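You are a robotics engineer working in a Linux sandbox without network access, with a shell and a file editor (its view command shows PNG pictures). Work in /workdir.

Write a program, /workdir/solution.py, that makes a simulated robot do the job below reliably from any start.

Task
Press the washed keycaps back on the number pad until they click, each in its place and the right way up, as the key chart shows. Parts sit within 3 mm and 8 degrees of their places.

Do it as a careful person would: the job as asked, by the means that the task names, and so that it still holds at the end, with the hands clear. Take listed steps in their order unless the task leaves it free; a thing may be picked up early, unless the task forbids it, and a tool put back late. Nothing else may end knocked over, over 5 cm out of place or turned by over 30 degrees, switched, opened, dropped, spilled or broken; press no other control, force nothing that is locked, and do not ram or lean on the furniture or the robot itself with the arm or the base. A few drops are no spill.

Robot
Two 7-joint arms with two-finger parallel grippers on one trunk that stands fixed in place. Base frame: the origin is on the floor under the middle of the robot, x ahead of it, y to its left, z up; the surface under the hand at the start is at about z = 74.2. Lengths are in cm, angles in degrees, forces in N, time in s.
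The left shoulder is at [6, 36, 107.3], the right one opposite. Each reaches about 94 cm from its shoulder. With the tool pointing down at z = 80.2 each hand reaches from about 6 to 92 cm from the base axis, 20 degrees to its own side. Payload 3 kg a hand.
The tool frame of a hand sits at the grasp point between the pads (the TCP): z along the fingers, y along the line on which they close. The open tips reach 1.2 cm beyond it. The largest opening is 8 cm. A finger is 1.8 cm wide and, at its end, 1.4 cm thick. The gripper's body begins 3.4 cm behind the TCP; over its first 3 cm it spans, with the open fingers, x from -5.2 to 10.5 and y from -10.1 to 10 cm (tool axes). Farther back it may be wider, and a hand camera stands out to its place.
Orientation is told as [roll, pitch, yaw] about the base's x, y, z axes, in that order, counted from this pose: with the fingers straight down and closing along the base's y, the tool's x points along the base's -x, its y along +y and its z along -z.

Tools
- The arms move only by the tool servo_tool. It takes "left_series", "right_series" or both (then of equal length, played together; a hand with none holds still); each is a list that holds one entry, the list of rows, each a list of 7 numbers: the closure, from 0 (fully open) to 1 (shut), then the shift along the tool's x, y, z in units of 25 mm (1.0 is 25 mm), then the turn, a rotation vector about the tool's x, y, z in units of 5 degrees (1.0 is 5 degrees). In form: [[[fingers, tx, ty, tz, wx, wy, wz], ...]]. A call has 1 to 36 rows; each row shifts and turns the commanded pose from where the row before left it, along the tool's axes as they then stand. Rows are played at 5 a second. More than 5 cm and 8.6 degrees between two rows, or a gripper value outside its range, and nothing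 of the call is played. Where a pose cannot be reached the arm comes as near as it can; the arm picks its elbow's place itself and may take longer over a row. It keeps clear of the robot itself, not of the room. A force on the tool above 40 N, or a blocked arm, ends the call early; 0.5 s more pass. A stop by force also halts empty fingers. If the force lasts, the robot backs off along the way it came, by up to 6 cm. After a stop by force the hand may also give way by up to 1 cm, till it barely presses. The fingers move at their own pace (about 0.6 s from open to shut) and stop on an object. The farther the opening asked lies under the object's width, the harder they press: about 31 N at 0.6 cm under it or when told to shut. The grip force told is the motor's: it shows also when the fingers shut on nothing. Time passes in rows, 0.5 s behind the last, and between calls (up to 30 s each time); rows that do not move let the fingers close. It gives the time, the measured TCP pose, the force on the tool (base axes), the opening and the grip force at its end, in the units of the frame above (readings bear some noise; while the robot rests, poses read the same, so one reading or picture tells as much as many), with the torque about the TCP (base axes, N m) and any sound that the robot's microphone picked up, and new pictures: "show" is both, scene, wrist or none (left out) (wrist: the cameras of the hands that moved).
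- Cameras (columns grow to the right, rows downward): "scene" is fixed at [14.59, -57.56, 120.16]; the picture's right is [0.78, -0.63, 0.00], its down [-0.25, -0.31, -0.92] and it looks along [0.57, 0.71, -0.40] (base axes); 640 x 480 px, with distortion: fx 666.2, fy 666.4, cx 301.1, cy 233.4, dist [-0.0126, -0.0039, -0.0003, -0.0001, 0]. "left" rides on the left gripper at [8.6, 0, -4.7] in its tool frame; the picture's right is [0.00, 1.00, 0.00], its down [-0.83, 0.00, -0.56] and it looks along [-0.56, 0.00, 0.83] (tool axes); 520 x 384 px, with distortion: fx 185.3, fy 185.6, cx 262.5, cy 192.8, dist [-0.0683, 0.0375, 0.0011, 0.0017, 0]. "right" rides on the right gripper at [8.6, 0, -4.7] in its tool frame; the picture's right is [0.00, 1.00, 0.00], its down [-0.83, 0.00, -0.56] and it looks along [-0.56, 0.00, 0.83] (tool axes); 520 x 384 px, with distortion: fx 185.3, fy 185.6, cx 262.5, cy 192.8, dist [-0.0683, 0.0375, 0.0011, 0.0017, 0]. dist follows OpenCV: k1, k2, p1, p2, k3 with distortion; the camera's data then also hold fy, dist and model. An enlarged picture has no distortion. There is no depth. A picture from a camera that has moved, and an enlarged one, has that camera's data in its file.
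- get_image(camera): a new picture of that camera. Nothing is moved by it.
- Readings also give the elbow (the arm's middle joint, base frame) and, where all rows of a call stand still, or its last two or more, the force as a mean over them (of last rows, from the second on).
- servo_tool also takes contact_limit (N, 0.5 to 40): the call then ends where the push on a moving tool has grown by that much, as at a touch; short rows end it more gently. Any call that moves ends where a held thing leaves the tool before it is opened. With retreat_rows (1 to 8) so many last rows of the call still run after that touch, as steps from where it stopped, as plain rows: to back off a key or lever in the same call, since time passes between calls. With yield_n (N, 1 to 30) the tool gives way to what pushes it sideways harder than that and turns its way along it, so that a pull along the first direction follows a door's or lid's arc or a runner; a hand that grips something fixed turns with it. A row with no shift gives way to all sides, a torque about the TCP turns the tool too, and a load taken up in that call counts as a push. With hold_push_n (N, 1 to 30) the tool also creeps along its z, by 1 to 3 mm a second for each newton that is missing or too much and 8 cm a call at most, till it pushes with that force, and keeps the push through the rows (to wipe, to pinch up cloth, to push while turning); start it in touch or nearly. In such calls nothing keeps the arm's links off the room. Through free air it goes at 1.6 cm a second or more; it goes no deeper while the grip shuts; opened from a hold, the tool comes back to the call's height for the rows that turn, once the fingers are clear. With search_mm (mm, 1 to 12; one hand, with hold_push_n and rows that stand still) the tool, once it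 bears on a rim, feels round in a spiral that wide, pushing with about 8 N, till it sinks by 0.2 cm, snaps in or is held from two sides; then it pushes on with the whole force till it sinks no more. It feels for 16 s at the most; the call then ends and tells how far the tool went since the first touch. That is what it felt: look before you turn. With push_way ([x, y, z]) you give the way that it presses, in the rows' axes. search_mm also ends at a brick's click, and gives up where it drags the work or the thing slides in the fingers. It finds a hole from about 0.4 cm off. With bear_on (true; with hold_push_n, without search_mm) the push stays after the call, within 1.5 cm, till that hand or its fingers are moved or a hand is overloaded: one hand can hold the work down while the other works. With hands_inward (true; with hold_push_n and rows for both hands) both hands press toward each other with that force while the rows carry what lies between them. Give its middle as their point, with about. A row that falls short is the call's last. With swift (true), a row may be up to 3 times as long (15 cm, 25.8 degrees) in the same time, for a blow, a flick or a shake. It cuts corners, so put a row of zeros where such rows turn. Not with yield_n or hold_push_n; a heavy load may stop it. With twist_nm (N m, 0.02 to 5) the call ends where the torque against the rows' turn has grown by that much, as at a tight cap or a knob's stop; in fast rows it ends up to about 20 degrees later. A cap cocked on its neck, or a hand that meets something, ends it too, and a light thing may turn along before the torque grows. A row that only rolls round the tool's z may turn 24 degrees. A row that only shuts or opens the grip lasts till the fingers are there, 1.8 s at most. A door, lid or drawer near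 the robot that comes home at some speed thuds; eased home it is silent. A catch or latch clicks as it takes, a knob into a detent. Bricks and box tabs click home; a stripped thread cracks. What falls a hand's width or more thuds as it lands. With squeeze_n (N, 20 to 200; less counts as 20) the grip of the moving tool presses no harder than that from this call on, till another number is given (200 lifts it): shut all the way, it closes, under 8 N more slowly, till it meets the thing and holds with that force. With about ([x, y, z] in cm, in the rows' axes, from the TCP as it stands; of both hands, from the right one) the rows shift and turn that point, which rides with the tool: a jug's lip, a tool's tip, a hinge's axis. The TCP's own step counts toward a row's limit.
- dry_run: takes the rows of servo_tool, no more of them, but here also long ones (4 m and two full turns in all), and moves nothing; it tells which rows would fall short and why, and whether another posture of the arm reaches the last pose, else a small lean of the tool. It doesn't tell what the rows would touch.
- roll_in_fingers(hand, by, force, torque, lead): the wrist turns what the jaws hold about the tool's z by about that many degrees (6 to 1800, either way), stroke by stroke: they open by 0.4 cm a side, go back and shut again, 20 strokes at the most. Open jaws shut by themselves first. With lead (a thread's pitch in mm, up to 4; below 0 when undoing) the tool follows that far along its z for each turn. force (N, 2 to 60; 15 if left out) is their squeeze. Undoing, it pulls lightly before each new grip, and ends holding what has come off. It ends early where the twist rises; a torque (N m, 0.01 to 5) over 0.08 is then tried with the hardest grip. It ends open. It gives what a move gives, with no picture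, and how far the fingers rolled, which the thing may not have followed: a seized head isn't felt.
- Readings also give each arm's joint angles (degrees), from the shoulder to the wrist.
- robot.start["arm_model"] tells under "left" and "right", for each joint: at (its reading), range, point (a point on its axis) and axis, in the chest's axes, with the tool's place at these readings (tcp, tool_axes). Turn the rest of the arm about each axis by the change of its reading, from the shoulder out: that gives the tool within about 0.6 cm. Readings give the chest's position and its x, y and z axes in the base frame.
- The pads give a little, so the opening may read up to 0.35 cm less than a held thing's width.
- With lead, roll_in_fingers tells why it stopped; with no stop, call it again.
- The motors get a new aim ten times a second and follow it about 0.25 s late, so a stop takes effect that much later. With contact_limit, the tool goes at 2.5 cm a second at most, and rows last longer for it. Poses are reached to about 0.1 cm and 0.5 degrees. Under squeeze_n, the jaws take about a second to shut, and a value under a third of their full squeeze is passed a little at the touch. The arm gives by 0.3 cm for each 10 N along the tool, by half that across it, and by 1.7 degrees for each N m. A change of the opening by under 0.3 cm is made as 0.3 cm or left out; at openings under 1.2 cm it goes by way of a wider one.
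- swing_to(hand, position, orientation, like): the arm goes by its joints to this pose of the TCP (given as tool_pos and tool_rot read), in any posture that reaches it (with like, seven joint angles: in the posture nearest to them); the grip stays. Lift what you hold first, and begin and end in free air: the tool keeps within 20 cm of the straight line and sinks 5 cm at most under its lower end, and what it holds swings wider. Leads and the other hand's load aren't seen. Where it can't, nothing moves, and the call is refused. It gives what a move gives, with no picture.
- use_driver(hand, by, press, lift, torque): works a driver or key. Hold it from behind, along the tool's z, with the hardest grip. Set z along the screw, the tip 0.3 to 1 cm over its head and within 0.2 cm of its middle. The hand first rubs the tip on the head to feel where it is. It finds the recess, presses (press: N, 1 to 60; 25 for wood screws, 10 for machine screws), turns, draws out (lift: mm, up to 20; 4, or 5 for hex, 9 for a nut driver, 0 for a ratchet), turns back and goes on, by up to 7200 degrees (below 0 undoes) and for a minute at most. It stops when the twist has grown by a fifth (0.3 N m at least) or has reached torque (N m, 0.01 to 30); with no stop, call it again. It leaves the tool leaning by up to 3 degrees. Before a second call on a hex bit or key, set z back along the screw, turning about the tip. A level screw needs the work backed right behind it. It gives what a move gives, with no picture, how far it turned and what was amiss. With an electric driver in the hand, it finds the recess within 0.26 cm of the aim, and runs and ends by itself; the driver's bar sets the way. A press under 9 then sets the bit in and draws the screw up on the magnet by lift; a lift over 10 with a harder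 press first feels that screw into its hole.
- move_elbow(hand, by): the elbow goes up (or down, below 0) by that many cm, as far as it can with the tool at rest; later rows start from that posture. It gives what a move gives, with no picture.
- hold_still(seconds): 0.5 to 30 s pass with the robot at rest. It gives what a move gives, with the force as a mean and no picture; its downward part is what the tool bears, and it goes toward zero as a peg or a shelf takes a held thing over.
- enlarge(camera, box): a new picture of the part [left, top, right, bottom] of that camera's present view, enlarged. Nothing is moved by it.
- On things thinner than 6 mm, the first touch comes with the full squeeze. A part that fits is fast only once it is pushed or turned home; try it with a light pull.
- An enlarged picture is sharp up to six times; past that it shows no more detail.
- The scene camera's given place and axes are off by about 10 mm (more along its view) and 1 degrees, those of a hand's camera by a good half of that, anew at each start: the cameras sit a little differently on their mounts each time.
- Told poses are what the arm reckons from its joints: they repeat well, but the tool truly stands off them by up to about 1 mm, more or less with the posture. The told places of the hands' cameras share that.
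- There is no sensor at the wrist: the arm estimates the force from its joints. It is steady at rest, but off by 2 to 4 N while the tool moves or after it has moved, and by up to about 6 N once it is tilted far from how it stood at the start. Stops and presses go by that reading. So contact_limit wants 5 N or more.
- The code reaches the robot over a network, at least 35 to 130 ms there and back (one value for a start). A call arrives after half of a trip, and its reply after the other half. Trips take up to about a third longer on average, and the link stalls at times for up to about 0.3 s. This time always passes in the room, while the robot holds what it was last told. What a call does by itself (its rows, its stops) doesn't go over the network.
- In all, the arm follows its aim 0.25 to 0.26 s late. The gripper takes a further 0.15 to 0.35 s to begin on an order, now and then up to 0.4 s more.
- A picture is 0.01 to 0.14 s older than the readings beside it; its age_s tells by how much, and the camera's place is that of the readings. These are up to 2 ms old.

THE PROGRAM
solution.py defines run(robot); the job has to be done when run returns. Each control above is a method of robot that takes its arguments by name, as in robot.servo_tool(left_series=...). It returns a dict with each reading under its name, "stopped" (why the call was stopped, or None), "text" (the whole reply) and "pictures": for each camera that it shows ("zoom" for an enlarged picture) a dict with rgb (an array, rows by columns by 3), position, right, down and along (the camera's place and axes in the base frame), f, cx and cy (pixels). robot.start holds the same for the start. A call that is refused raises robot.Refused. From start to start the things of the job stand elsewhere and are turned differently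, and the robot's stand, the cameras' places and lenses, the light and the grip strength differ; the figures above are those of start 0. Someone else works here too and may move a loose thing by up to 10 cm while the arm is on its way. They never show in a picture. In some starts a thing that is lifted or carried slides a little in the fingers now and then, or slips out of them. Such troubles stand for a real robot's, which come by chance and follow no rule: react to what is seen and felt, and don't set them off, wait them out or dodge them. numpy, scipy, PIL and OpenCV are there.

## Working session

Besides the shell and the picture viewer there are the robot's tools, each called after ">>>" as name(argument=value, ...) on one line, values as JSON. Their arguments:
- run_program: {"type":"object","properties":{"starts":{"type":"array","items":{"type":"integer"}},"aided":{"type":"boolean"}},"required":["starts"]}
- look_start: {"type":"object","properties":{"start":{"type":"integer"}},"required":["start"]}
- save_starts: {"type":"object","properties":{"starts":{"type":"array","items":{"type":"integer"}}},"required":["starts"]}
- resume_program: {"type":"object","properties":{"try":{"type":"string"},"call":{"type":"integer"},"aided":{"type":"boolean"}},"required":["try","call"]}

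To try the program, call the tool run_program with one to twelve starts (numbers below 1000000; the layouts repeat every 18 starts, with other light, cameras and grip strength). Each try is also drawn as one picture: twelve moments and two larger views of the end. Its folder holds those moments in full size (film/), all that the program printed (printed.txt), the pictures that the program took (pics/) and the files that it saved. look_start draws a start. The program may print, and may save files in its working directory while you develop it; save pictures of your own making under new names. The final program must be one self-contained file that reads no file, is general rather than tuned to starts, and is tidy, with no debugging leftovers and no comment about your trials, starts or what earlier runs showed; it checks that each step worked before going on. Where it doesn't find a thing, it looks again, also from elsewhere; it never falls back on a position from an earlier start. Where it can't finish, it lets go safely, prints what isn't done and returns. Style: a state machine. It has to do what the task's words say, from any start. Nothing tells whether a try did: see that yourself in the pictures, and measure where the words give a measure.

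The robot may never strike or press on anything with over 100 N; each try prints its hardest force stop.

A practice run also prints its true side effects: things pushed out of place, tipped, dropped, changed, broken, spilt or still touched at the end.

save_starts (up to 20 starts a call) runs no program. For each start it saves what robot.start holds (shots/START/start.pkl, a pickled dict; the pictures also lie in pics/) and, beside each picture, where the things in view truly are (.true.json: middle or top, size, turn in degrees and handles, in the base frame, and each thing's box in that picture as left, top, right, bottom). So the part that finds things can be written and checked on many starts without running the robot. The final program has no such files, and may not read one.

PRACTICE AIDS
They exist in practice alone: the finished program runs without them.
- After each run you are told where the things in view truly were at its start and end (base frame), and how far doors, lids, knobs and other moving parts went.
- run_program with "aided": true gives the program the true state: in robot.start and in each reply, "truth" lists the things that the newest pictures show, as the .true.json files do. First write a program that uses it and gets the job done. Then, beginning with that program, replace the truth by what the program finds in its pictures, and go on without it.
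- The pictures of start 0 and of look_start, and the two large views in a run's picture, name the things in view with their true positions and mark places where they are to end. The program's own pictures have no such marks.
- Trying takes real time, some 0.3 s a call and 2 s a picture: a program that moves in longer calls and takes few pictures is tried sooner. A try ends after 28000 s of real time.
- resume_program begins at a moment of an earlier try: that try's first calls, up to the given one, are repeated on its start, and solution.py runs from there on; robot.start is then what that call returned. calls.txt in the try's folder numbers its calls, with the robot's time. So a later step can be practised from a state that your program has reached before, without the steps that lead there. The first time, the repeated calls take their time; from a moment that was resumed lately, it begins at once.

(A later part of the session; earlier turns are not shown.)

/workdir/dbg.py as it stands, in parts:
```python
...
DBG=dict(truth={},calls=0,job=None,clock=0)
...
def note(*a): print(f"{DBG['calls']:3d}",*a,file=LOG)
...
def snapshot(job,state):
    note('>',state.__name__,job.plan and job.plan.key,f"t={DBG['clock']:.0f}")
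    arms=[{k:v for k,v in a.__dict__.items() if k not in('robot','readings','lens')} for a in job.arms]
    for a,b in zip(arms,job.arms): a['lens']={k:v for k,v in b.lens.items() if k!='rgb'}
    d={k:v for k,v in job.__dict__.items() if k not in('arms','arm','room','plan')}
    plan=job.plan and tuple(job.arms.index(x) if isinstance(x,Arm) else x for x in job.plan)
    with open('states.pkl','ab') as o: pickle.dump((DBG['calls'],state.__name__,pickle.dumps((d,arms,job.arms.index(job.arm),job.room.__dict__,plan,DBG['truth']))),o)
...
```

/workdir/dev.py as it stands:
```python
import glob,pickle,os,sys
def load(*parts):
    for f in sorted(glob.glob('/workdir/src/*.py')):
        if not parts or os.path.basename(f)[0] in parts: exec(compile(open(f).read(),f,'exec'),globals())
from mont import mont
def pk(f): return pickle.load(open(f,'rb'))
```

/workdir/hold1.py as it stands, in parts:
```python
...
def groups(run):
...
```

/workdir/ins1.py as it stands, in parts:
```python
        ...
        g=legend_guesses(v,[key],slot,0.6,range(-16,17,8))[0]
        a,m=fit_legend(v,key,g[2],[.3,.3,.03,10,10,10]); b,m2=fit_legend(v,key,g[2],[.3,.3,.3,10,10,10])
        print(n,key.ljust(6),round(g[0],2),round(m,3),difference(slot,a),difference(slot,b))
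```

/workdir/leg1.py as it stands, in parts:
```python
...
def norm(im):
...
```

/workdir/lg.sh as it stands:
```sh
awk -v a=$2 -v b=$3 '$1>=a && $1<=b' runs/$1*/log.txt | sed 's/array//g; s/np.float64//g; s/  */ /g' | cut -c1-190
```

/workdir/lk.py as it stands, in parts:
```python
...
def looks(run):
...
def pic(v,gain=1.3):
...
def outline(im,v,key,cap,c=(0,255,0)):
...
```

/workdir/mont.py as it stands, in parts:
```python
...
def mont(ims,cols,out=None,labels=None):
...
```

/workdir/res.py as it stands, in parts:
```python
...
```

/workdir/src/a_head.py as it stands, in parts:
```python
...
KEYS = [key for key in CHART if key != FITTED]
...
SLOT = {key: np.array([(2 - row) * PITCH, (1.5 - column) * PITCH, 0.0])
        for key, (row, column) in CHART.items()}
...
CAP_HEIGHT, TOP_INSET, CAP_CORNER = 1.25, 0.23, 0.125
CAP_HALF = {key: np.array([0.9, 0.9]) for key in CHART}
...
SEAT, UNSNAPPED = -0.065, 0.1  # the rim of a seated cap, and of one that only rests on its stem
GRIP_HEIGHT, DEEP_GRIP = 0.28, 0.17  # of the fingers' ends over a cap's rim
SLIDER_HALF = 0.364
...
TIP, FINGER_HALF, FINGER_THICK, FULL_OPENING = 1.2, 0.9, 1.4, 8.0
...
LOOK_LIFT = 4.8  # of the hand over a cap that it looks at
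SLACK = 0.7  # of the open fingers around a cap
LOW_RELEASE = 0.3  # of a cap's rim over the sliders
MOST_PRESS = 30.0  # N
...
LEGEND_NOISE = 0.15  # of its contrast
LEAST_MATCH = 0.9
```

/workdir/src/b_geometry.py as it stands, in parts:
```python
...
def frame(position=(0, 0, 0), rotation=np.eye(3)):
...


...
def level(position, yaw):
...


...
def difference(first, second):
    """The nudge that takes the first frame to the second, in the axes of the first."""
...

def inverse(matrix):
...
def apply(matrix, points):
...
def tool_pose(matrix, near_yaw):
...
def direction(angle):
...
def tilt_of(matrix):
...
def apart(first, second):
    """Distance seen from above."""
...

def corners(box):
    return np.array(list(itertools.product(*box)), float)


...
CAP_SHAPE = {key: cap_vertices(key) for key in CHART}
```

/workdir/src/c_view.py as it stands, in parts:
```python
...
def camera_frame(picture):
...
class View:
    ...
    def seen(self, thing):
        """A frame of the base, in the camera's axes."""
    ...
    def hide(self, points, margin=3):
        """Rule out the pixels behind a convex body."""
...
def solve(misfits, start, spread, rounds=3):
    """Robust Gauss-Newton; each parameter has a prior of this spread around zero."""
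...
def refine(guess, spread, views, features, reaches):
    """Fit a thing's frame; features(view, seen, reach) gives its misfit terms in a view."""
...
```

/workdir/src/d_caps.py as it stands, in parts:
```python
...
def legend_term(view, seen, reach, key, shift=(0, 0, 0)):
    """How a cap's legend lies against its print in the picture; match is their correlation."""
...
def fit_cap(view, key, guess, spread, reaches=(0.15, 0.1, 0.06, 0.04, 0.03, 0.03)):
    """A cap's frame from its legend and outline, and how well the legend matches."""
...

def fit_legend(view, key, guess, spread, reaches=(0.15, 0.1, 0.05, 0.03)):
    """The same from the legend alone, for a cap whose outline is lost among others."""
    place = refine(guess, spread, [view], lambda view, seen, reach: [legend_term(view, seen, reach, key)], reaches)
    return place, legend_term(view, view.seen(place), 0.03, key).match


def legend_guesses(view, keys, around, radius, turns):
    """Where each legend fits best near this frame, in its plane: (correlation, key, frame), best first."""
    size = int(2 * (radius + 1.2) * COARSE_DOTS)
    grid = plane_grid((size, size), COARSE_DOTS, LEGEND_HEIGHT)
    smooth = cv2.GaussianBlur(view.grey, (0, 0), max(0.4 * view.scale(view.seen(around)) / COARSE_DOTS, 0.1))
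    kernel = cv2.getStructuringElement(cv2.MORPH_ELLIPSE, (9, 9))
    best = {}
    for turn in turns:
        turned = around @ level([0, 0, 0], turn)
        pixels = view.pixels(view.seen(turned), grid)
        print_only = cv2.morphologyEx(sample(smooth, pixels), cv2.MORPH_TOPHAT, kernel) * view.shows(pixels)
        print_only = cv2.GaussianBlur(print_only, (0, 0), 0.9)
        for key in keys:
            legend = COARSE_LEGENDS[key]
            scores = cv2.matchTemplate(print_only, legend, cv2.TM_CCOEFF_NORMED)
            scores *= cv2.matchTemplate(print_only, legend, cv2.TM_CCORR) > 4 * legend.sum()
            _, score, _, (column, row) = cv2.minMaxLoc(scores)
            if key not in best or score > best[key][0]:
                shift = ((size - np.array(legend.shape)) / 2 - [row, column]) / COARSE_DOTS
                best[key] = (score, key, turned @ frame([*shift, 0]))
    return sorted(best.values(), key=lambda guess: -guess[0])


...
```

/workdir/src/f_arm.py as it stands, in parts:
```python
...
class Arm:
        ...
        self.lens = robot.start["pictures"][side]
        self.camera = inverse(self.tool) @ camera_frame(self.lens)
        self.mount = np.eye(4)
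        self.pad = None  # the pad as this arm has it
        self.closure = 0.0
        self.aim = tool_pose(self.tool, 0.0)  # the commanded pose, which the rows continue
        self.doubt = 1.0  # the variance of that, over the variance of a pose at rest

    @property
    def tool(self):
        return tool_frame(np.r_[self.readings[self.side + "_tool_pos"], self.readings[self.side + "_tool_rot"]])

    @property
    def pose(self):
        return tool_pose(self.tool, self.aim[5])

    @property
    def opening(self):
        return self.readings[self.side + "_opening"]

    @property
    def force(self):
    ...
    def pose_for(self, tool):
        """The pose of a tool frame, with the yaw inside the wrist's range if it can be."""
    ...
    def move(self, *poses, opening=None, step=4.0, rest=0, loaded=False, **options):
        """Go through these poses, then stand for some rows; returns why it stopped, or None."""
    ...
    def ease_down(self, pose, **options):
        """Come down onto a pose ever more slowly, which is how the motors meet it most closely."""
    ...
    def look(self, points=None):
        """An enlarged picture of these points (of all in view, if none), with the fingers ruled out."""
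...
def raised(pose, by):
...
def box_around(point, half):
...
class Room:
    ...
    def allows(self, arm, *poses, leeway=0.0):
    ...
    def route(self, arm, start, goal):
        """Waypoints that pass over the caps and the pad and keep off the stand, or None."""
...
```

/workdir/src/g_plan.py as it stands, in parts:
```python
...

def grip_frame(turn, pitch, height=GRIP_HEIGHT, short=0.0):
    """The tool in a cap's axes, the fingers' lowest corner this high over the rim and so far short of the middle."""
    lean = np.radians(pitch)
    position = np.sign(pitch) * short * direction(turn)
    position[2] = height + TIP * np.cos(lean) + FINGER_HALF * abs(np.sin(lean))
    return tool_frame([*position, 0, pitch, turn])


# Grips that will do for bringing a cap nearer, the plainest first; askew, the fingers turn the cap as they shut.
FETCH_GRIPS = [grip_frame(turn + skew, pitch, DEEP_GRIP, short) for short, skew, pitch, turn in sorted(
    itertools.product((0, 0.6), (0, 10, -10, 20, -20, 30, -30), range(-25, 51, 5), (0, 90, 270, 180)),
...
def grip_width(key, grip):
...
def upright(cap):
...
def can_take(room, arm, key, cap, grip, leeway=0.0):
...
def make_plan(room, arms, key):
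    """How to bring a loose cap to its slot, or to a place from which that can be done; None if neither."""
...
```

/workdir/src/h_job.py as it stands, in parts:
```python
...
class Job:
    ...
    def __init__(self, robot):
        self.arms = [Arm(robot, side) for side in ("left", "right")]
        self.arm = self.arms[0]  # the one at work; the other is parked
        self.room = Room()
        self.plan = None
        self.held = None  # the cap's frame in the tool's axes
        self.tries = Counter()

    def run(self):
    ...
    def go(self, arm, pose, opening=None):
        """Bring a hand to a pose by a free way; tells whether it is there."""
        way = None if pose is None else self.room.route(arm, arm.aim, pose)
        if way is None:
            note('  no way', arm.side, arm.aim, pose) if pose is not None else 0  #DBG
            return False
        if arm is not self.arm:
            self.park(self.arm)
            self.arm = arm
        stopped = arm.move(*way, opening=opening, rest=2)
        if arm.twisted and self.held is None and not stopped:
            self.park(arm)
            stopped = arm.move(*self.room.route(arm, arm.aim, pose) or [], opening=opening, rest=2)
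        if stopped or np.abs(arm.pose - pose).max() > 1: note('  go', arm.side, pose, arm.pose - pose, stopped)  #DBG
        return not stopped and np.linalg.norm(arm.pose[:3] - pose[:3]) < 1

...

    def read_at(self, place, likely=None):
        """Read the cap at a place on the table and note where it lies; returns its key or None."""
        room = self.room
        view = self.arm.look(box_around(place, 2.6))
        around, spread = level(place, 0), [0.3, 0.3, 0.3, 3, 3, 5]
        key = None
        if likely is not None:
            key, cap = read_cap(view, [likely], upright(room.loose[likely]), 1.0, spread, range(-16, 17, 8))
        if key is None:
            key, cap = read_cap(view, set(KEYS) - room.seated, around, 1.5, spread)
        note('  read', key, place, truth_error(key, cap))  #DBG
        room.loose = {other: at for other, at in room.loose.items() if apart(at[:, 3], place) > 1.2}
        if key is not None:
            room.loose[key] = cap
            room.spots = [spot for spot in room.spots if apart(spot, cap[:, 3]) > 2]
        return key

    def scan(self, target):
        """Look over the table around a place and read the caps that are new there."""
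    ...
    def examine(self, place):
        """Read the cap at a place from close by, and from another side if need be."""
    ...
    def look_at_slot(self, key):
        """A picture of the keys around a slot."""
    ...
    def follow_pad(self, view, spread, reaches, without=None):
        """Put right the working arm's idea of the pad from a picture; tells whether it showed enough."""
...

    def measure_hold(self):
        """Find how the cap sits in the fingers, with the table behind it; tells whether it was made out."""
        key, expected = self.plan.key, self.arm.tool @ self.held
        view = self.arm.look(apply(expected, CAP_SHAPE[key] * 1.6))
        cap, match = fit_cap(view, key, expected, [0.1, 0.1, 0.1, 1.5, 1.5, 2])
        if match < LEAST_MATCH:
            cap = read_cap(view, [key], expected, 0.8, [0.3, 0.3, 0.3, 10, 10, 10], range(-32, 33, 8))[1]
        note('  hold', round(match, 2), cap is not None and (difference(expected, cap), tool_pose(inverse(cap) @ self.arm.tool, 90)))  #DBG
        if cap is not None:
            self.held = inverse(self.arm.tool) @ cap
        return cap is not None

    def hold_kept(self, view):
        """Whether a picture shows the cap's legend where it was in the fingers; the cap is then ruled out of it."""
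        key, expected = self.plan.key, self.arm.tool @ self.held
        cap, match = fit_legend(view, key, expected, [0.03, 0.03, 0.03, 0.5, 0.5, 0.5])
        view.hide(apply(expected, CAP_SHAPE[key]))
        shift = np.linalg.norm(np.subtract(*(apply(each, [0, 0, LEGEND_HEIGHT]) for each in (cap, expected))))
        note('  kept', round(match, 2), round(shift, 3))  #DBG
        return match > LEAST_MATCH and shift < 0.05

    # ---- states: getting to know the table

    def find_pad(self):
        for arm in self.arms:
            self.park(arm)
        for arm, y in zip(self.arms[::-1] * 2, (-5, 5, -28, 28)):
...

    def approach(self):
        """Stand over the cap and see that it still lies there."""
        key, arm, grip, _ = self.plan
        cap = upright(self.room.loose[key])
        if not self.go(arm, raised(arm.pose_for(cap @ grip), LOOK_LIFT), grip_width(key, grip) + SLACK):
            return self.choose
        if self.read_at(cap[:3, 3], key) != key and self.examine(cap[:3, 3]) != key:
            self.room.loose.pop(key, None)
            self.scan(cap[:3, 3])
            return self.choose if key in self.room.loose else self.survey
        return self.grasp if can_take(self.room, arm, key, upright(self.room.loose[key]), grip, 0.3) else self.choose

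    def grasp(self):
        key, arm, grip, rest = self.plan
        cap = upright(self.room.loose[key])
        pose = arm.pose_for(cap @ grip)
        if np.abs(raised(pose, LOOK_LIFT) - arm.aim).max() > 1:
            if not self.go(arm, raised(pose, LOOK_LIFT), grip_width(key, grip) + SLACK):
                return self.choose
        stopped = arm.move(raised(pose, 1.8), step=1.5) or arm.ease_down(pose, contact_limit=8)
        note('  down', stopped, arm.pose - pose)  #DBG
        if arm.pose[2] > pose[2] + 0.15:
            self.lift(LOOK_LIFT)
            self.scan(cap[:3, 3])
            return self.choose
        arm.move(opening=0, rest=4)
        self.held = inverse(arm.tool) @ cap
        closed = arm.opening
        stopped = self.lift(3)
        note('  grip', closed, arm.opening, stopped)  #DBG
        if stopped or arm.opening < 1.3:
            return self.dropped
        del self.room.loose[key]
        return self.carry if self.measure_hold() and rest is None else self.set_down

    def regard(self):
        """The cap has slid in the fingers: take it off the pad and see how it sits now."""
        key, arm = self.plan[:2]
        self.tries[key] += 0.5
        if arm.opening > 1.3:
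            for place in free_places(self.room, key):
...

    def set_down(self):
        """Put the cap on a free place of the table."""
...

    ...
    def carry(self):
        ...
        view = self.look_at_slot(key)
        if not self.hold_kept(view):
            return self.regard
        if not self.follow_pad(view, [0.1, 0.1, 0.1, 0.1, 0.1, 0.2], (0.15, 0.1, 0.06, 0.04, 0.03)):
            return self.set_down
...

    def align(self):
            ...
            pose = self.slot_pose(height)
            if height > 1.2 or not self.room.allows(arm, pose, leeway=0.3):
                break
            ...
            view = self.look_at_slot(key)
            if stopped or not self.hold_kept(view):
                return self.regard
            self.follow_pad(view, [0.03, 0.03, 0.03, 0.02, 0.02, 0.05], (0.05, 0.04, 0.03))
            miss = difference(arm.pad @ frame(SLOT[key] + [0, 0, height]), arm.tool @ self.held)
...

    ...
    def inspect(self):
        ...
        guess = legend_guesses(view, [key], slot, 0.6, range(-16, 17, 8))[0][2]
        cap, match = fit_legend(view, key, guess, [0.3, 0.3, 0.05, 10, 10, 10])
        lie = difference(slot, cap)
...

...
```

```bash
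cd /workdir && python3 - <<'E'
p='src/d_caps.py'; s=open(p).read()
a=s.index('def fit_legend('); b=s.index('def legend_guesses(')
s=s[:a]+'''def fit_legend(views, key, guess, spread, reaches=(0.15, 0.1, 0.05, 0.03)):
    """The same from the legend alone, in one view or more; the match is that of the worst."""
    place = refine(guess, spread, views, lambda view, seen, reach: [legend_term(view, seen, reach, key)], reaches)
    return place, min(legend_term(view, view.seen(place), 0.03, key).match for view in views)


'''+s[b:]
open(p,'w').write(s)

p='src/h_job.py'; s=open(p).read()
a=s.index('    def measure_hold('); b=s.index('    # ---- states: getting to know')
s=s[:a]+'''    def measure_hold(self, view):
        """Find how the cap sits in the fingers and rule it out of the picture; tells whether it was made out.

        The camera can't tell a shift toward it from one upward. The fingers let the cap ride up or slide
        down, so its place and its lean along their width are kept as they were on the table.
        """
        key, expected = self.plan.key, self.arm.tool @ self.held
        spread = [0, 0.1, 0.2, 3, 0, 2] if abs(self.held[1, 1]) > 0.7 else [0.1, 0, 0.2, 0, 3, 2]
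        fits = [fit_legend([view], key, expected @ frame([0, 0, rise]), spread) for rise in (-0.15, 0, 0.15)]
        cap, match = max(fits, key=lambda fit: fit[1])
        note('  hold', round(match, 2), difference(expected, cap), tool_pose(inverse(cap) @ self.arm.tool, 90))  #DBG
        if match > FAIR_MATCH:
            self.held = inverse(self.arm.tool) @ cap
            view.hide(apply(cap, CAP_SHAPE[key]))
        return match > FAIR_MATCH

'''+s[b:]
s=s.replace('''    def read_at(self, place, likely=None):
        """Read the cap at a place on the table and note where it lies; returns its key or None."""
        room = self.room
        view = self.arm.look(box_around(place, 2.6))
''','''    def read_at(self, place, likely=None):
        """Read the cap at a place on the table and note where it lies; returns its key or None."""
        room = self.room
        view = self.view = self.arm.look(box_around(place, 2.6))
''')
a=s.index('    def approach('); b=s.index('    def set_down(')
s=s[:a]+'''    def approach(self):
        """See that the cap still lies there, from right above it and from over the grip."""
        key, arm, grip, _ = self.plan
        room, views = self.room, []
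        for back, lift in ((7, 6), (0, LOOK_LIFT)):
            cap = upright(room.loose[key])
            pose = raised(arm.pose_for(cap @ grip), lift)
            pose[:3] += back * direction(pose[5])
            if back and not (room.allows(arm, pose) and room.route(arm, arm.aim, pose)):
                continue
            if not self.go(arm, pose, grip_width(key, grip) + SLACK):
                return self.choose
            if self.read_at(cap[:3, 3], key) != key:
                return self.seek
            views.append(self.view)
        cap, match = fit_legend(views, key, room.loose[key], [0.2, 0.2, 0.2, 2, 2, 3])
        note('  both', len(views), round(match, 2), difference(room.loose[key], cap), round(tilt_of(cap), 1))  #DBG
        if match < FAIR_MATCH:
            return self.choose
        room.loose[key] = upright(cap) if tilt_of(cap) < 2.5 else cap
        return self.grasp if can_take(room, arm, key, upright(cap), grip, 0.3) else self.choose

    def seek(self):
        key = self.plan.key
        place = self.room.loose.pop(key, None)
        if place is not None and self.examine(place[:3, 3]) != key:
            self.scan(place[:3, 3])
        return self.choose if key in self.room.loose else self.survey

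    def grasp(self):
        key, arm, grip, rest = self.plan
        cap = self.room.loose[key]
        pose = arm.pose_for(upright(cap) @ grip)
        stopped = arm.move(raised(pose, LOOK_LIFT), raised(pose, 1.8), step=1.5) or arm.ease_down(pose, contact_limit=8)
        note('  down', stopped, arm.pose - pose)  #DBG
        if arm.pose[2] > pose[2] + 0.15:
            self.lift(LOOK_LIFT)
            self.scan(cap[:3, 3])
            return self.choose
        arm.move(opening=0, rest=4)
        self.held = inverse(arm.tool) @ cap
        self.held[1, 3] = 0
        closed = arm.opening  #DBG
        stopped = self.lift(3)
        note('  grip', closed, arm.opening, stopped)  #DBG
        if stopped or arm.opening < 1.3:
            return self.dropped
        del self.room.loose[key]
        view = arm.look(apply(arm.tool @ self.held, CAP_SHAPE[key] * 1.6))
        return self.carry if self.measure_hold(view) and rest is None else self.set_down

'''+s[b:]
s=s.replace('''        if not self.hold_kept(view):
            return self.regard
        if not self.follow_pad(''','''        if not self.measure_hold(view) or not self.follow_pad(''')
s=s.replace('''            if stopped or not self.hold_kept(view):
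                return self.regard
''','''            if stopped or not self.measure_hold(view):
                break
''')
s=s.replace("fit_legend(view, key, guess, [0.3, 0.3, 0.05","fit_legend([view], key, guess, [0.3, 0.3, 0.05")
s=s.replace("if height > 1.2 or","if height > 1.4 or")
s=s.replace("        self.tries = Counter()\n","        self.view = None  # the last picture of a loose cap\n        self.tries = Counter()\n")
open(p,'w').write(s)
p='src/a_head.py'; s=open(p).read()
s=s.replace("LEAST_MATCH = 0.9","LEAST_MATCH, FAIR_MATCH = 0.9, 0.8  # to tell a legend from the others, and to follow a known one")
s=s.replace("LOW_RELEASE = 0.3","LOW_RELEASE = 0.5")
open(p,'w').write(s)
p='dbg.py'; s=open(p).read()
s=s.replace("if k not in('arms','arm','room','plan')}","if k not in('arms','arm','room','plan','view')}")
open(p,'w').write(s)
E
cat > x2.py <<'E'
# drop tests: each cap is dropped on a stem with growing offsets until it fails
class Exp(Job):
    def drop(self,key,slot,height,off,turn):
        arm=self.arm
        target=lambda: arm.pad@level(SLOT[slot]+[0,0,height]+off,0)
        hover=raised(arm.pose_for(target()@inverse(self.held)),3.2-height)
        if not self.go(arm,hover): return 'nogo'
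        v=self.look_at_slot(slot)
        if not self.measure_hold(v): return 'nohold'
        self.follow_pad(v,[0.1,0.1,0.1,0.1,0.1,0.2],(0.15,0.1,0.06,0.04,0.03),without=slot)
        for attempt in range(5):
            arm.ease_down(arm.pose_for(target()@inverse(self.held)))
            v=self.look_at_slot(slot)
            if not self.measure_hold(v): return 'nohold'
            self.follow_pad(v,[0.03,0.03,0.03,0.02,0.02,0.05],(0.05,0.04,0.03),without=slot)
            miss=difference(target(),arm.tool@self.held)
            if np.abs(miss[:2]).max()<.04: break
        arm.move(opening=arm.opening+SLACK,rest=4); self.held=None; self.lift(LOOK_LIFT)
        v=self.look_at_slot(slot); self.follow_pad(v,[0.05,0.05,0.05,0.05,0.05,0.1],(0.06,0.04,0.03),without=slot)
        s=arm.pad@frame(SLOT[slot]+[0,0,UNSNAPPED])
        cap,match=fit_legend([v],key,legend_guesses(v,[key],s,0.6,range(-16,17,8))[0][2],[0.3,0.3,0.05,10,10,10]); lie=difference(s,cap)
        ok=match>.9 and np.linalg.norm(lie[:3])<.15 and np.abs(lie[3:5]).max()<5
        note('!! DROP',key,slot,'turn',turn,'h',round(height+miss[2],2),'off',miss[:2]+off[:2],'OK' if ok else 'FAIL',round(match,2),lie)
        self.last=s@level([0,0,0],lie[5])
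        return 'ok' if ok else 'fail'
    def run(self):
        ones=[k for k in KEYS if CAP_HALF[k].max()<1]
        slots=list(TESTS)
        for key in ones:
            if not slots: break
            plan=make_plan(self.room,self.arms,key)
            if plan is None or plan.rest is not None: continue
            self.plan=plan; self.held=None
            if self.approach()!=self.grasp or self.grasp()!=self.carry: continue
            slot,height,way=slots.pop(0); arm=self.arm; turn=round(tool_pose(plan.grip,90)[5])
            d=direction(turn+way)
            for size in SIZES:
                r=self.drop(key,slot,height,size*d,turn)
                if r!='ok' or size==SIZES[-1]: break
                pose=arm.pose_for(self.last@grip_frame(turn,0,.33))
                arm.ease_down(pose); arm.move(opening=0,rest=4); self.held=inverse(arm.tool)@self.last; self.lift(3)
                if arm.opening<1.3 or not self.measure_hold(arm.look(apply(arm.tool@self.held,CAP_SHAPE[key]*1.6))): note('!! lost'); break
            note('!! end',r); self.held=None; self.lift(2,opening=3)
SIZES=(.03,.06,.09,.12,.15,.18)
TESTS=[('point',.5,0),('minus',.5,180),('one',.5,90),('eight',.5,0),('six',.5,180)]
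E
python3 res.py 016_start9 74 choose x2.py
```

```text
1483 solution.py
runs/016_start9 74 choose
```

>>> resume_program(try="016_start9", call=74)

```text
start 9: the program ran to its end; ended at 361 s after 174 calls; force stops 0; side effects: none; picture: runs/023_start9/film.png
truly, at the start (base frame, cm): slash keycap middle [67.1, 6.3, 74.8], turned 179.0 degrees; star keycap middle [67.9, 15.9, 74.8], turned 5.0 degrees; minus keycap middle [59.0, 15.1, 74.8], turned -177.0 degrees; seven keycap middle [58.0, -4.3, 74.8], turned 3.0 degrees; eight keycap middle [80.2, 4.1, 74.8], turned -111.0 degrees; nine keycap middle [83.8, -32.6, 74.8], turned 136.0 degrees; plus keycap middle [51.1, 6.9, 74.6], turned -172.0 degrees; four keycap middle [64.6, 27.7, 74.8], turned 26.0 degrees; five keycap middle [59.7, 21.8, 74.8], turned 164.0 degrees; six keycap middle [73.1, -29.9, 74.8], turned 11.0 degrees; one keycap middle [75.4, -17.0, 74.8], turned 125.0 degrees; two keycap middle [73.0, 31.6, 74.8], turned 104.0 degrees; three keycap middle [53.9, -24.0, 74.8], turned -153.0 degrees; enter keycap middle [67.3, -31.0, 74.8], turned 105.0 degrees; zero keycap middle [68.1, -17.8, 74.8], turned -93.0 degrees; point keycap middle [61.2, -22.4, 74.8], turned 111.0 degrees
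truly, at the end (base frame, cm): slash keycap middle [67.0, 6.2, 74.8], turned 179.0 degrees; star keycap middle [64.1, -3.1, 76.8], turned 90.0 degrees; minus keycap middle [70.0, -5.4, 76.5], turned 83.0 degrees; seven keycap middle [66.0, 0.7, 76.9], turned 90.0 degrees; eight keycap middle [80.2, 4.1, 74.8], turned -111.0 degrees; nine keycap middle [75.0, -35.0, 74.8], turned 135.0 degrees; plus keycap middle [51.1, 6.9, 74.6], turned -172.0 degrees; four keycap middle [69.8, -1.2, 76.9], turned 90.0 degrees; five keycap middle [67.9, -3.1, 76.8], turned 90.0 degrees; six keycap middle [73.1, -29.9, 74.8], turned 11.0 degrees; one keycap middle [75.4, -17.0, 74.8], turned 125.0 degrees; two keycap middle [73.0, 31.6, 74.8], turned 104.0 degrees; three keycap middle [53.9, -24.0, 74.8], turned -153.0 degrees; enter keycap middle [67.3, -31.0, 74.8], turned 105.0 degrees; zero keycap middle [68.1, -17.8, 74.8], turned -93.0 degrees; point keycap middle [61.2, -22.4, 74.8], turned 111.0 degrees
```

```bash
cd /workdir && grep -E "!!|both" runs/023*/log.txt | sed 's/  */ /g'; grep hold runs/023*/log.txt | head -12
```

```text
 78 both 2 0.91 [ 0. 0.05 -0.04 0.43 0.6 0.47] 0.7
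 91 both 2 0.82 [ 0.05 -0.03 -0.05 -1.05 -0.3 -0.62] 1.2
105 !! DROP star point turn 0 h 0.5 off [ 0.04 -0.03] OK 1.0 [-0.04 0.01 0.01 -0.14 0.15 0.16]
108 !! lost
108 !! end ok
114 both 2 0.99 [ 0.01 0.01 -0.01 0.37 -0.07 0.23] 0.1
126 !! DROP minus minus turn 0 h 0.51 off [-0.05 -0.03] OK 1.0 [-0.03 0. -0.01 0.22 -0.06 -2.61]
137 !! DROP minus minus turn 0 h 0.52 off [-0.09 0.04] OK 0.99 [-0.04 -0. -0.02 0.2 -0.11 0.03]
148 !! DROP minus minus turn 0 h 0.56 off [-0.13 0.02] OK 0.99 [-0.03 -0. -0.02 0.17 -0.12 -1.22]
159 !! DROP minus minus turn 0 h 0.51 off [-0.13 -0.03] OK 1.0 [-0.03 0. -0.03 0.14 -0.24 -2.29]
170 !! DROP minus minus turn 0 h 0.54 off [-0.18 0.02] FAIL 1.0 [ -0.18 0.06 0.08 0.3 -15.25 -0.18]
170 !! end fail
176 both 2 0.98 [ 0.02 0.01 -0.03 -0.01 -0.04 0.1 ] 0.4
196 !! DROP seven one turn 0 h 0.51 off [-0.02 0.08] OK 1.0 [-0.02 0.02 -0.03 -0.23 0.01 0.08]
199 !! lost
199 !! end ok
208 both 2 0.97 [ 0.04 0. -0.04 -0.12 -0.35 0.12] 0.3
220 !! DROP four eight turn 0 h 0.5 off [ 0.01 0.02] OK 1.0 [-0.04 0.02 0. -0.02 -0.26 0.49]
223 !! lost
223 !! end ok
228 both 2 0.99 [-0.01 -0. 0.01 -0.1 -0.06 0.03] 0.3
244 !! DROP five six turn 0 h 0.51 off [-0.06 0.03] OK 0.99 [-0.02 -0.02 0.01 -0.3 0.01 -0.11]
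247 !! lost
247 !! end ok
 83   hold 0.64 [-0.03  0.    0.05  0.   -0.93 -0.04] [ 0.06 -0.01  1.46  1.03 -0.1  90.17]
 96   hold 0.98 [ 0.   -0.    0.04 -2.24 -0.    0.09] [-0.02 -0.05  1.48  2.24  0.01 -0.25]
 98   hold 0.99 [ 0.   -0.01 -0.   -0.18  0.   -0.17] [-0.02 -0.05  1.48  2.42  0.01 -0.07]
100   hold 0.99 [ 0.   -0.   -0.   -0.03  0.   -0.07] [-0.02 -0.05  1.48  2.45  0.01  0.  ]
102   hold 0.99 [ 0.    0.    0.    0.03 -0.    0.08] [-0.02 -0.05  1.48  2.42  0.01 -0.08]
119   hold 0.99 [ 0.    0.04  0.02 -0.63  0.    0.47] [ 0.01 -0.05  1.47  0.53  0.2  -0.55]
121   hold 0.98 [ 0.    0.   -0.    0.13 -0.   -0.03] [ 0.01 -0.05  1.47  0.4   0.2  -0.52]
123   hold 0.99 [ 0.    0.    0.   -0.02 -0.   -0.01] [ 0.01 -0.05  1.47  0.42  0.2  -0.51]
130   hold 0.97 [-0.    0.05 -0.05 -1.   -0.    0.35] [-0.04 -0.06  1.6   0.91 -0.23 -0.47]
132   hold 0.97 [-0.    0.   -0.    0.08 -0.   -0.12] [-0.04 -0.05  1.6   0.83 -0.23 -0.35]
134   hold 0.99 [ 0.    0.01  0.    0.28 -0.    0.08] [-0.04 -0.05  1.6   0.55 -0.23 -0.43]
141   hold 0.98 [ 0.    0.05 -0.08  0.22 -0.    0.43] [-0.02 -0.05  1.61 -0.27 -0.19 -0.62]
```

```bash
cd /workdir && sh lg.sh 023 74 108;  sh lg.sh 023 196 199; python3 lk.py 023 76 78 83 89 91 108
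```

```text
 76 read slash [ 67.05 6.29 74.32] ('err', ([-0.04, 0.06, -0.04]), (-0.2), 1, 0)
 78 read slash [ 67.07 6.35 74.16] ('err', ([ 0. , 0.01, 0.07]), (-0.2), 0, 0)
 78 both 2 0.91 [ 0. 0.05 -0.04 0.43 0.6 0.47] 0.7
 80 down None [ 0.01 -0.01 0.02 0.1 -0.1 0.13]
 82 grip 1.74 1.74 None
 83 hold 0.64 [-0.03 0. 0.05 0. -0.93 -0.04] [ 0.06 -0.01 1.46 1.03 -0.1 90.17]
 87 untwist left [-12.3, 12.5, -2.3, 124.9, 0.6, 42.5, -15.2]
 89 read star [ 67.79 15.81 74.34] ('err', ([-0.06, -0.11, -0.08]), (-0.4), 1, 0)
 91 read star [ 67.84 15.8 74.12] ('err', ([-0.02, -0.07, 0.15]), (-0.3), 0, 0)
 91 both 2 0.82 [ 0.05 -0.03 -0.05 -1.05 -0.3 -0.62] 1.2
 93 down None [ 0.01 0.02 0.04 0. 0. -0.16]
 95 grip 1.74 1.74 None
 96 hold 0.98 [ 0. -0. 0.04 -2.24 -0. 0.09] [-0.02 -0.05 1.48 2.24 0.01 -0.25]
 98 hold 0.99 [ 0. -0.01 -0. -0.18 0. -0.17] [-0.02 -0.05 1.48 2.42 0.01 -0.07]
 98 pad 86 [ 0. -0. 0.01 -0.05 0.05 -0.04]
100 hold 0.99 [ 0. -0. -0. -0.03 0. -0.07] [-0.02 -0.05 1.48 2.45 0.01 0. ]
100 pad 73 [-0.01 0.01 0. -0. -0.01 0.03]
102 hold 0.99 [ 0. 0. 0. 0.03 -0. 0.08] [-0.02 -0.05 1.48 2.42 0.01 -0.08]
102 pad 74 [-0.01 -0.01 0.01 -0. -0.01 0.01]
105 pad 201 [ 0.06 0.01 0.02 -0.01 0.03 -0.02]
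105 !! DROP star point turn 0 h 0.5 off [ 0.04 -0.03] OK 1.0 [-0.04 0.01 0.01 -0.14 0.15 0.16]
108 heard ['heard: snap, click']
108 !! lost
108 !! end ok
196 pad 196 [-0.01 0.01 0.01 0. 0.03 0.01]
196 !! DROP seven one turn 0 h 0.51 off [-0.02 0.08] OK 1.0 [-0.02 0.02 -0.03 -0.23 0.01 0.08]
199 heard ['heard: click, click']
199 !! lost
199 !! end okTraceback (most recent call last):
  File "/workdir/lk.py", line 30, in <module>
    d=L[n]; v=view(d); im=pic(v)
      ~^^^
KeyError: 108
```

View /workdir/v/a.png

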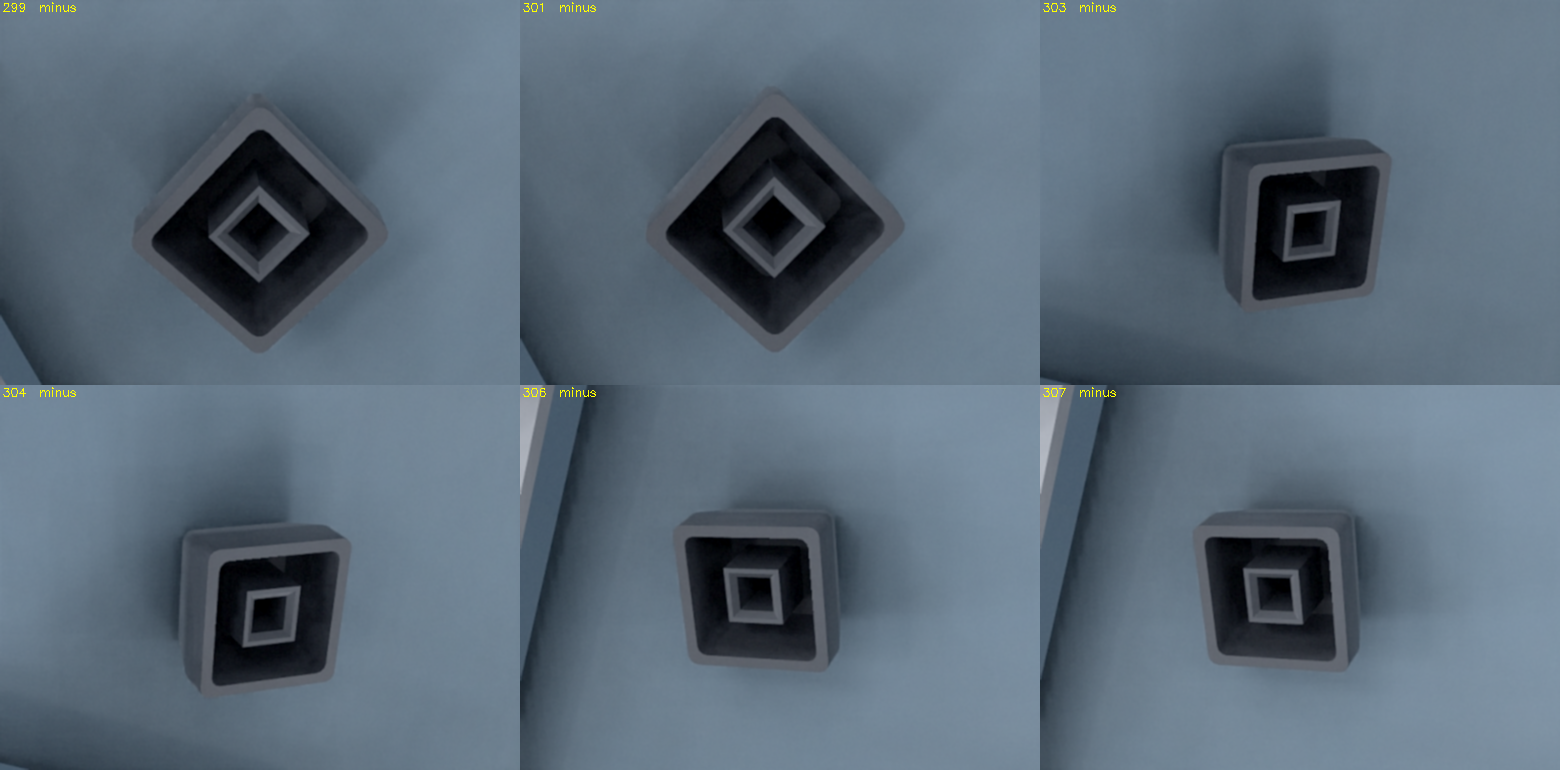

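```bash
cd /workdir && python3 - <<'E'
from lk import *
L=looks('023'); ims=[]
for n in (76,78,83,89,91,96):
    d=L[n]; v=view(d); im=pic(v); key=d['key']
    if d['held'] is not None: outline(im,v,key,d['tool']@d['held'])
    ims.append(im)
    print(n,difference(camera_frame(d),d['tool']@d['camera']),tool_pose(d['tool'],0))
mont(ims,3,'v/a.png',[str(n) for n in (76,78,83,89,91,96)])
for a,b in ((76,78),(89,91),(112,114)):
    key=L[b]['key']; V=[view(L[a]),view(L[b])]; c=L[b]['loose'][key]
    for reaches in ((.15,.1,.05,.03),(.3,.2,.15,.1,.06,.04,.03,.03)):
        g,m=fit_legend(V,key,c,[.2,.2,.2,2,2,3],reaches); print(key,round(m,3),g[:3,3],tilt_of(g))
    for v in V: g,m=fit_legend([v],key,g,[.2,.2,.2,.1,.1,3]); print('  ',m,g[:3,3])
E
```

```text
76 [-0.01 -0.02  0.02 -0.05 -0.14 -0.14] [ 60.04   6.45  81.81  -0.2    0.1  178.9 ]
78 [ 0.02 -0.    0.05 -0.02 -0.19 -0.14] [  67.07    6.31   80.41    0.      0.1   178.9 ]
83 [ 0.01 -0.04  0.02 -0.02 -0.15 -0.1 ] [ 67.05   6.28  78.73   0.1   -0.1  179.4 ]
89 [-0.02  0.01  0.04  0.1  -0.07 -0.  ] [ 68.49   8.85  81.9    0.1   -0.1  -85.1 ]
91 [ 0.03  0.    0.01  0.1  -0.04 -0.03] [ 67.93  15.83  80.46  -0.3   -0.1  -85.2 ]
96 [ 0.02 -0.02 -0.    0.07 -0.11  0.  ] [ 67.88  15.8   78.8    0.     0.   -86.1 ]
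slash 0.937 [ 67.05   6.32  74.23] 0.6393923858465805
slash 0.873 [ 67.05   6.31  74.23] 0.6492239718173827
   0.9966277285367294 [ 67.07   6.35  74.27]
   0.9957884425056419 [ 67.06   6.3   74.24]
star 0.84 [ 67.85  15.8   74.3 ] 0.5244153449624888
star 0.808 [ 67.86  15.78  74.3 ] 0.7968981951404905
   0.9945328822711814 [ 67.83  15.78  74.35]
   0.9970499697951797 [ 67.87  15.8   74.33]
minus 0.994 [ 58.98  15.11  74.27] 0.05462881368985126
minus 0.994 [ 58.98  15.11  74.27] 0.05348207077755466
   0.9950381603186663 [ 58.98  15.11  74.29]
   0.9961817174692806 [ 58.98  15.13  74.25]
```

View /workdir/v/a.png

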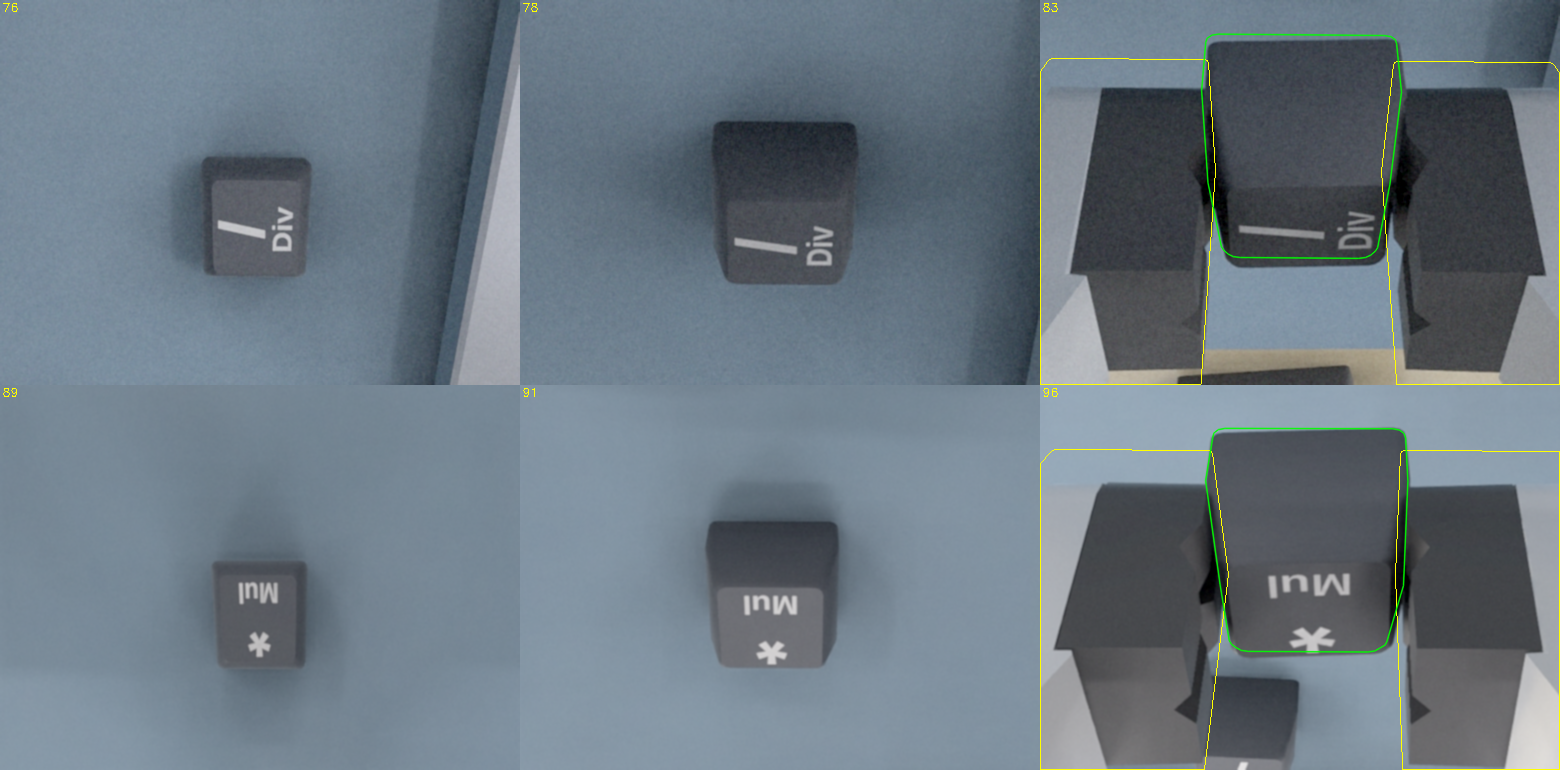

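```bash
cd /workdir && python3 - <<'E'
from lk import *
np.set_printoptions(precision=4)
L=looks('023')
for n in (76,78,89): d=L[n]; print(d['position'],d['right'],d['down'],d['along'])
np.set_printoptions(precision=3)
import hold1
for run in ('021','022'):
  for mode in (0,1):
    R=[]
    for g in hold1.groups(run):
        key=g[0]['key']; cap=upright(g[0]['loose'][key]); P=[]
        for d in g[:3]:
            v=view(d)
            if mode:
                Rc=camera_frame(d)[:3,:3]; Rt=Rc@d['camera'][:3,:3].T
                v.told=frame(d['tool'][:3,3],Rt)@d['camera']; v.pose=v.told@d['mount']
            c=fit_legend([v],key,cap,[.2,.2,.2,.1,.1,3],(.2,.15,.1,.05,.03,.03))[0]
            P.append(apply(inverse(g[2]['tool']),apply(c,[0,0,1.27]))[1])
        R.append([P[0]-P[1],P[2]-P[1],g[0]['hand']=='left'])
    R=np.array(R); print(run,mode,[(R[R[:,2]==h,:2].mean(0),R[R[:,2]==h,:2].std(0)) for h in (0,1)])
E
```

```text
[ 68.54   6.37  86.42] [-0.0199 -0.9998 -0.0016] [-0.8281  0.0156  0.5603] [-0.5603  0.0125 -0.8283]
[ 75.6    6.28  85.04] [-0.0194 -0.9998  0.0026] [-0.8277  0.0175  0.5608] [-0.5607  0.0087 -0.828 ]
[ 67.8   17.52  86.63] [ 0.9964  0.0853  0.0013] [ 0.0696 -0.8219  0.5654] [ 0.0493 -0.5633 -0.8248]
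021 0 [(array([-0.002,  0.021]), array([ 0.017,  0.009])), (array([-0.   ,  0.009]), array([ 0.01 ,  0.018]))]
021 1 [(array([ 0.003,  0.018]), array([ 0.016,  0.009])), (array([-0.004,  0.   ]), array([ 0.009,  0.019]))]
022 0 [(array([ 0.016,  0.002]), array([ 0.021,  0.022])), (array([ 0.025,  0.01 ]), array([ 0.008,  0.019]))]
022 1 [(array([ 0.018,  0.006]), array([ 0.017,  0.023])), (array([ 0.02 ,  0.014]), array([ 0.012,  0.022]))]
```

```bash
cd /workdir && python3 - <<'E'
p='src/b_geometry.py'; s=open(p).read()
s=s.replace('''def corners(box):''','''def triangulate(eyes, points):
    """The point nearest to the lines of sight; along them it stays near the points."""
    rays = np.subtract(points, eyes)
    rays /= np.linalg.norm(rays, axis=1)[:, None]
    across = 1.01 * np.eye(3) - rays[:, :, None] * rays[:, None]
    return np.linalg.solve(across.sum(axis=0), np.einsum("kij,kj->i", across, points))


def corners(box):''')
open(p,'w').write(s)
p='src/d_caps.py'; s=open(p).read()
a=s.index('def fit_legend('); b=s.index('def legend_guesses(')
s=s[:a]+'''def fit_legend(view, key, guess, spread, reaches=(0.15, 0.1, 0.05, 0.03)):
    """The same from the legend alone, for a cap whose outline is lost among other things."""
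    place = refine(guess, spread, [view], lambda view, seen, reach: [legend_term(view, seen, reach, key)], reaches)
    return place, legend_term(view, view.seen(place), 0.03, key).match


'''+s[b:]
open(p,'w').write(s)
p='src/h_job.py'; s=open(p).read()
s=s.replace("fit_legend([view], ","fit_legend(view, ")
s=s.replace("view = self.view = self.arm.look(","view = self.arm.look(").replace("        self.view = None  # the last picture of a loose cap\n","")
s=s.replace("room, views = self.room, []","room, eyes, tops = self.room, [], []")
a=s.index("            views.append(self.view)"); b=s.index("        return self.grasp if can_take")
s=s[:a]+'''            eyes.append(arm.eye)
            tops.append(apply(room.loose[key], [0, 0, CAP_HEIGHT]))
        if apart(tops[0], tops[-1]) > 0.3:
            return self.choose
        cap = room.loose[key] = upright(room.loose[key]) if tilt_of(room.loose[key]) < 2.5 else room.loose[key]
        cap[:3, 3] = triangulate(eyes, tops) - CAP_HEIGHT * cap[:3, 2]
        note('  both', len(tops), tops[0] - tops[-1], cap[:3, 3], round(tilt_of(cap), 1))  #DBG
'''+s[b:]
s=s.replace("stopped = arm.move(*way, opening=opening, rest=2)","stopped = arm.move(*way, opening=opening, rest=4)").replace("or [], opening=opening, rest=2)","or [], opening=opening, rest=4)")
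s=s.replace('''        fits = [fit_legend(view, key, expected @ frame([0, 0, rise]), spread) for rise in (-0.15, 0, 0.15)]
        cap, match = max(fits, key=lambda fit: fit[1])
''','''        fits = [fit_legend(view, key, expected @ frame([0, 0, rise]), spread) for rise in (-0.15, 0, 0.15)]
        cap, match = fit_legend(view, key, max(fits, key=lambda fit: fit[1])[0], spread)
''')
open(p,'w').write(s)
p='src/f_arm.py'; s=open(p).read()
s=s.replace('''    @property
    def opening(self):''','''    @property
    def eye(self):
        return (self.tool @ self.camera @ self.mount)[:3, 3]

    @property
    def opening(self):''')
open(p,'w').write(s)
p='src/a_head.py'; s=open(p).read()
s=s.replace("GRIP_HEIGHT, DEEP_GRIP = 0.28, 0.17","GRIP_HEIGHT = 0.18")
open(p,'w').write(s)
p='src/g_plan.py'; s=open(p).read()
s=s.replace("pitch, DEEP_GRIP, short)","pitch, short)").replace("height=GRIP_HEIGHT, short=0.0","short=0.0").replace("position[2] = height + TIP","position[2] = GRIP_HEIGHT + TIP").replace("lowest corner this high over the rim and so far short of the middle","lowest corner just over the rim and so far short of the middle")
open(p,'w').write(s)
s=open('x2.py').read()
s=s.replace("fit_legend([v],","fit_legend(v,").replace("grip_frame(turn,0,.33)","grip_frame(turn,0)").replace("SIZES=(.03,.06,.09,.12,.15,.18)","SIZES=(.0,.04,.08,.11,.14,.17)")
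s=s.replace("[('point',.5,0),('minus',.5,180),('one',.5,90),('eight',.5,0),('six',.5,180)]","[('point',1.15,0),('minus',1.15,180),('one',1.15,90),('eight',.5,0),('six',.5,90)]")
open('x2.py','w').write(s)
E
python3 - <<'E'
from lk import *
L=looks('023'); d=L[83]; v=view(d); key='slash'; e=d['tool']@d['held']
for reaches in ((.15,.1,.05,.03),(.3,.2,.15,.1,.05,.03)):
  for rise in (-.15,0,.15):
    c,m=fit_legend(v,key,e@frame([0,0,rise]),[.1,0,.2,0,3,2],reaches); print(round(m,2),difference(e,c))
c,m=fit_cap(v,key,e,[.1,.1,.2,3,3,2]); print(m,difference(e,c))
E
python3 res.py 016_start9 74 choose x2.py
```

```text
0.01 [-0.04  0.   -0.15 -0.    1.47  0.71]
0.64 [-0.03  0.    0.05  0.   -0.93 -0.04]
0.48 [-0.06  0.    0.11  0.    0.84 -2.57]
0.14 [-0.21  0.   -0.1   0.    6.38 -2.56]
0.99 [-0.03  0.    0.07  0.   -1.27  0.14]
0.99 [-0.03  0.    0.07  0.   -1.27  0.14]
0.9861047992966238 [-0.03 -0.07  0.11  0.01 -1.25  0.15]
1495 solution.py
runs/016_start9 74 choose
```

>>> resume_program(try="016_start9", call=74)

```text
start 9: the program ran to its end; ended at 503 s after 280 calls; force stops 0; side effects: none; picture: runs/024_start9/film.png
truly, at the start (base frame, cm): slash keycap middle [67.1, 6.3, 74.8], turned 179.0 degrees; star keycap middle [67.9, 15.9, 74.8], turned 5.0 degrees; minus keycap middle [59.0, 15.1, 74.8], turned -177.0 degrees; seven keycap middle [58.0, -4.3, 74.8], turned 3.0 degrees; eight keycap middle [80.2, 4.1, 74.8], turned -111.0 degrees; nine keycap middle [83.8, -32.6, 74.8], turned 136.0 degrees; plus keycap middle [51.1, 6.9, 74.6], turned -172.0 degrees; four keycap middle [64.6, 27.7, 74.8], turned 26.0 degrees; five keycap middle [59.7, 21.8, 74.8], turned 164.0 degrees; six keycap middle [73.1, -29.9, 74.8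], turned 11.0 degrees; one keycap middle [75.4, -17.0, 74.8], turned 125.0 degrees; two keycap middle [73.0, 31.6, 74.8], turned 104.0 degrees; three keycap middle [53.9, -24.0, 74.8], turned -153.0 degrees; enter keycap middle [67.3, -31.0, 74.8], turned 105.0 degrees; zero keycap middle [68.1, -17.8, 74.8], turned -93.0 degrees; point keycap middle [61.2, -22.4, 74.8], turned 111.0 degrees
truly, at the end (base frame, cm): slash keycap middle [64.0, -1.4, 76.5], turned -90.0 degrees; star keycap middle [71.7, -4.8, 76.9], turned 90.0 degrees; minus keycap middle [65.9, 0.9, 76.9], turned 91.0 degrees; seven keycap middle [70.5, -1.1, 76.8], turned 90.0 degrees; eight keycap middle [80.2, 4.1, 74.8], turned -111.0 degrees; nine keycap middle [67.6, -2.2, 76.8], turned 92.0 degrees; plus keycap middle [51.1, 6.9, 74.6], turned -172.0 degrees; four keycap middle [64.6, 27.7, 74.8], turned 26.0 degrees; five keycap middle [59.7, 21.8, 74.8], turned 164.0 degrees; six keycap middle [73.1, -29.9, 74.8], turned 11.0 degrees; one keycap middle [75.4, -17.0, 74.8], turned 125.0 degrees; two keycap middle [73.0, 31.6, 74.8], turned 104.0 degrees; three keycap middle [53.9, -24.0, 74.8], turned -153.0 degrees; enter keycap middle [67.3, -31.0, 74.8], turned 105.0 degrees; zero keycap middle [68.1, -17.8, 74.8], turned -93.0 degrees; point keycap middle [61.2, -22.4, 74.8], turned 111.0 degrees
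```

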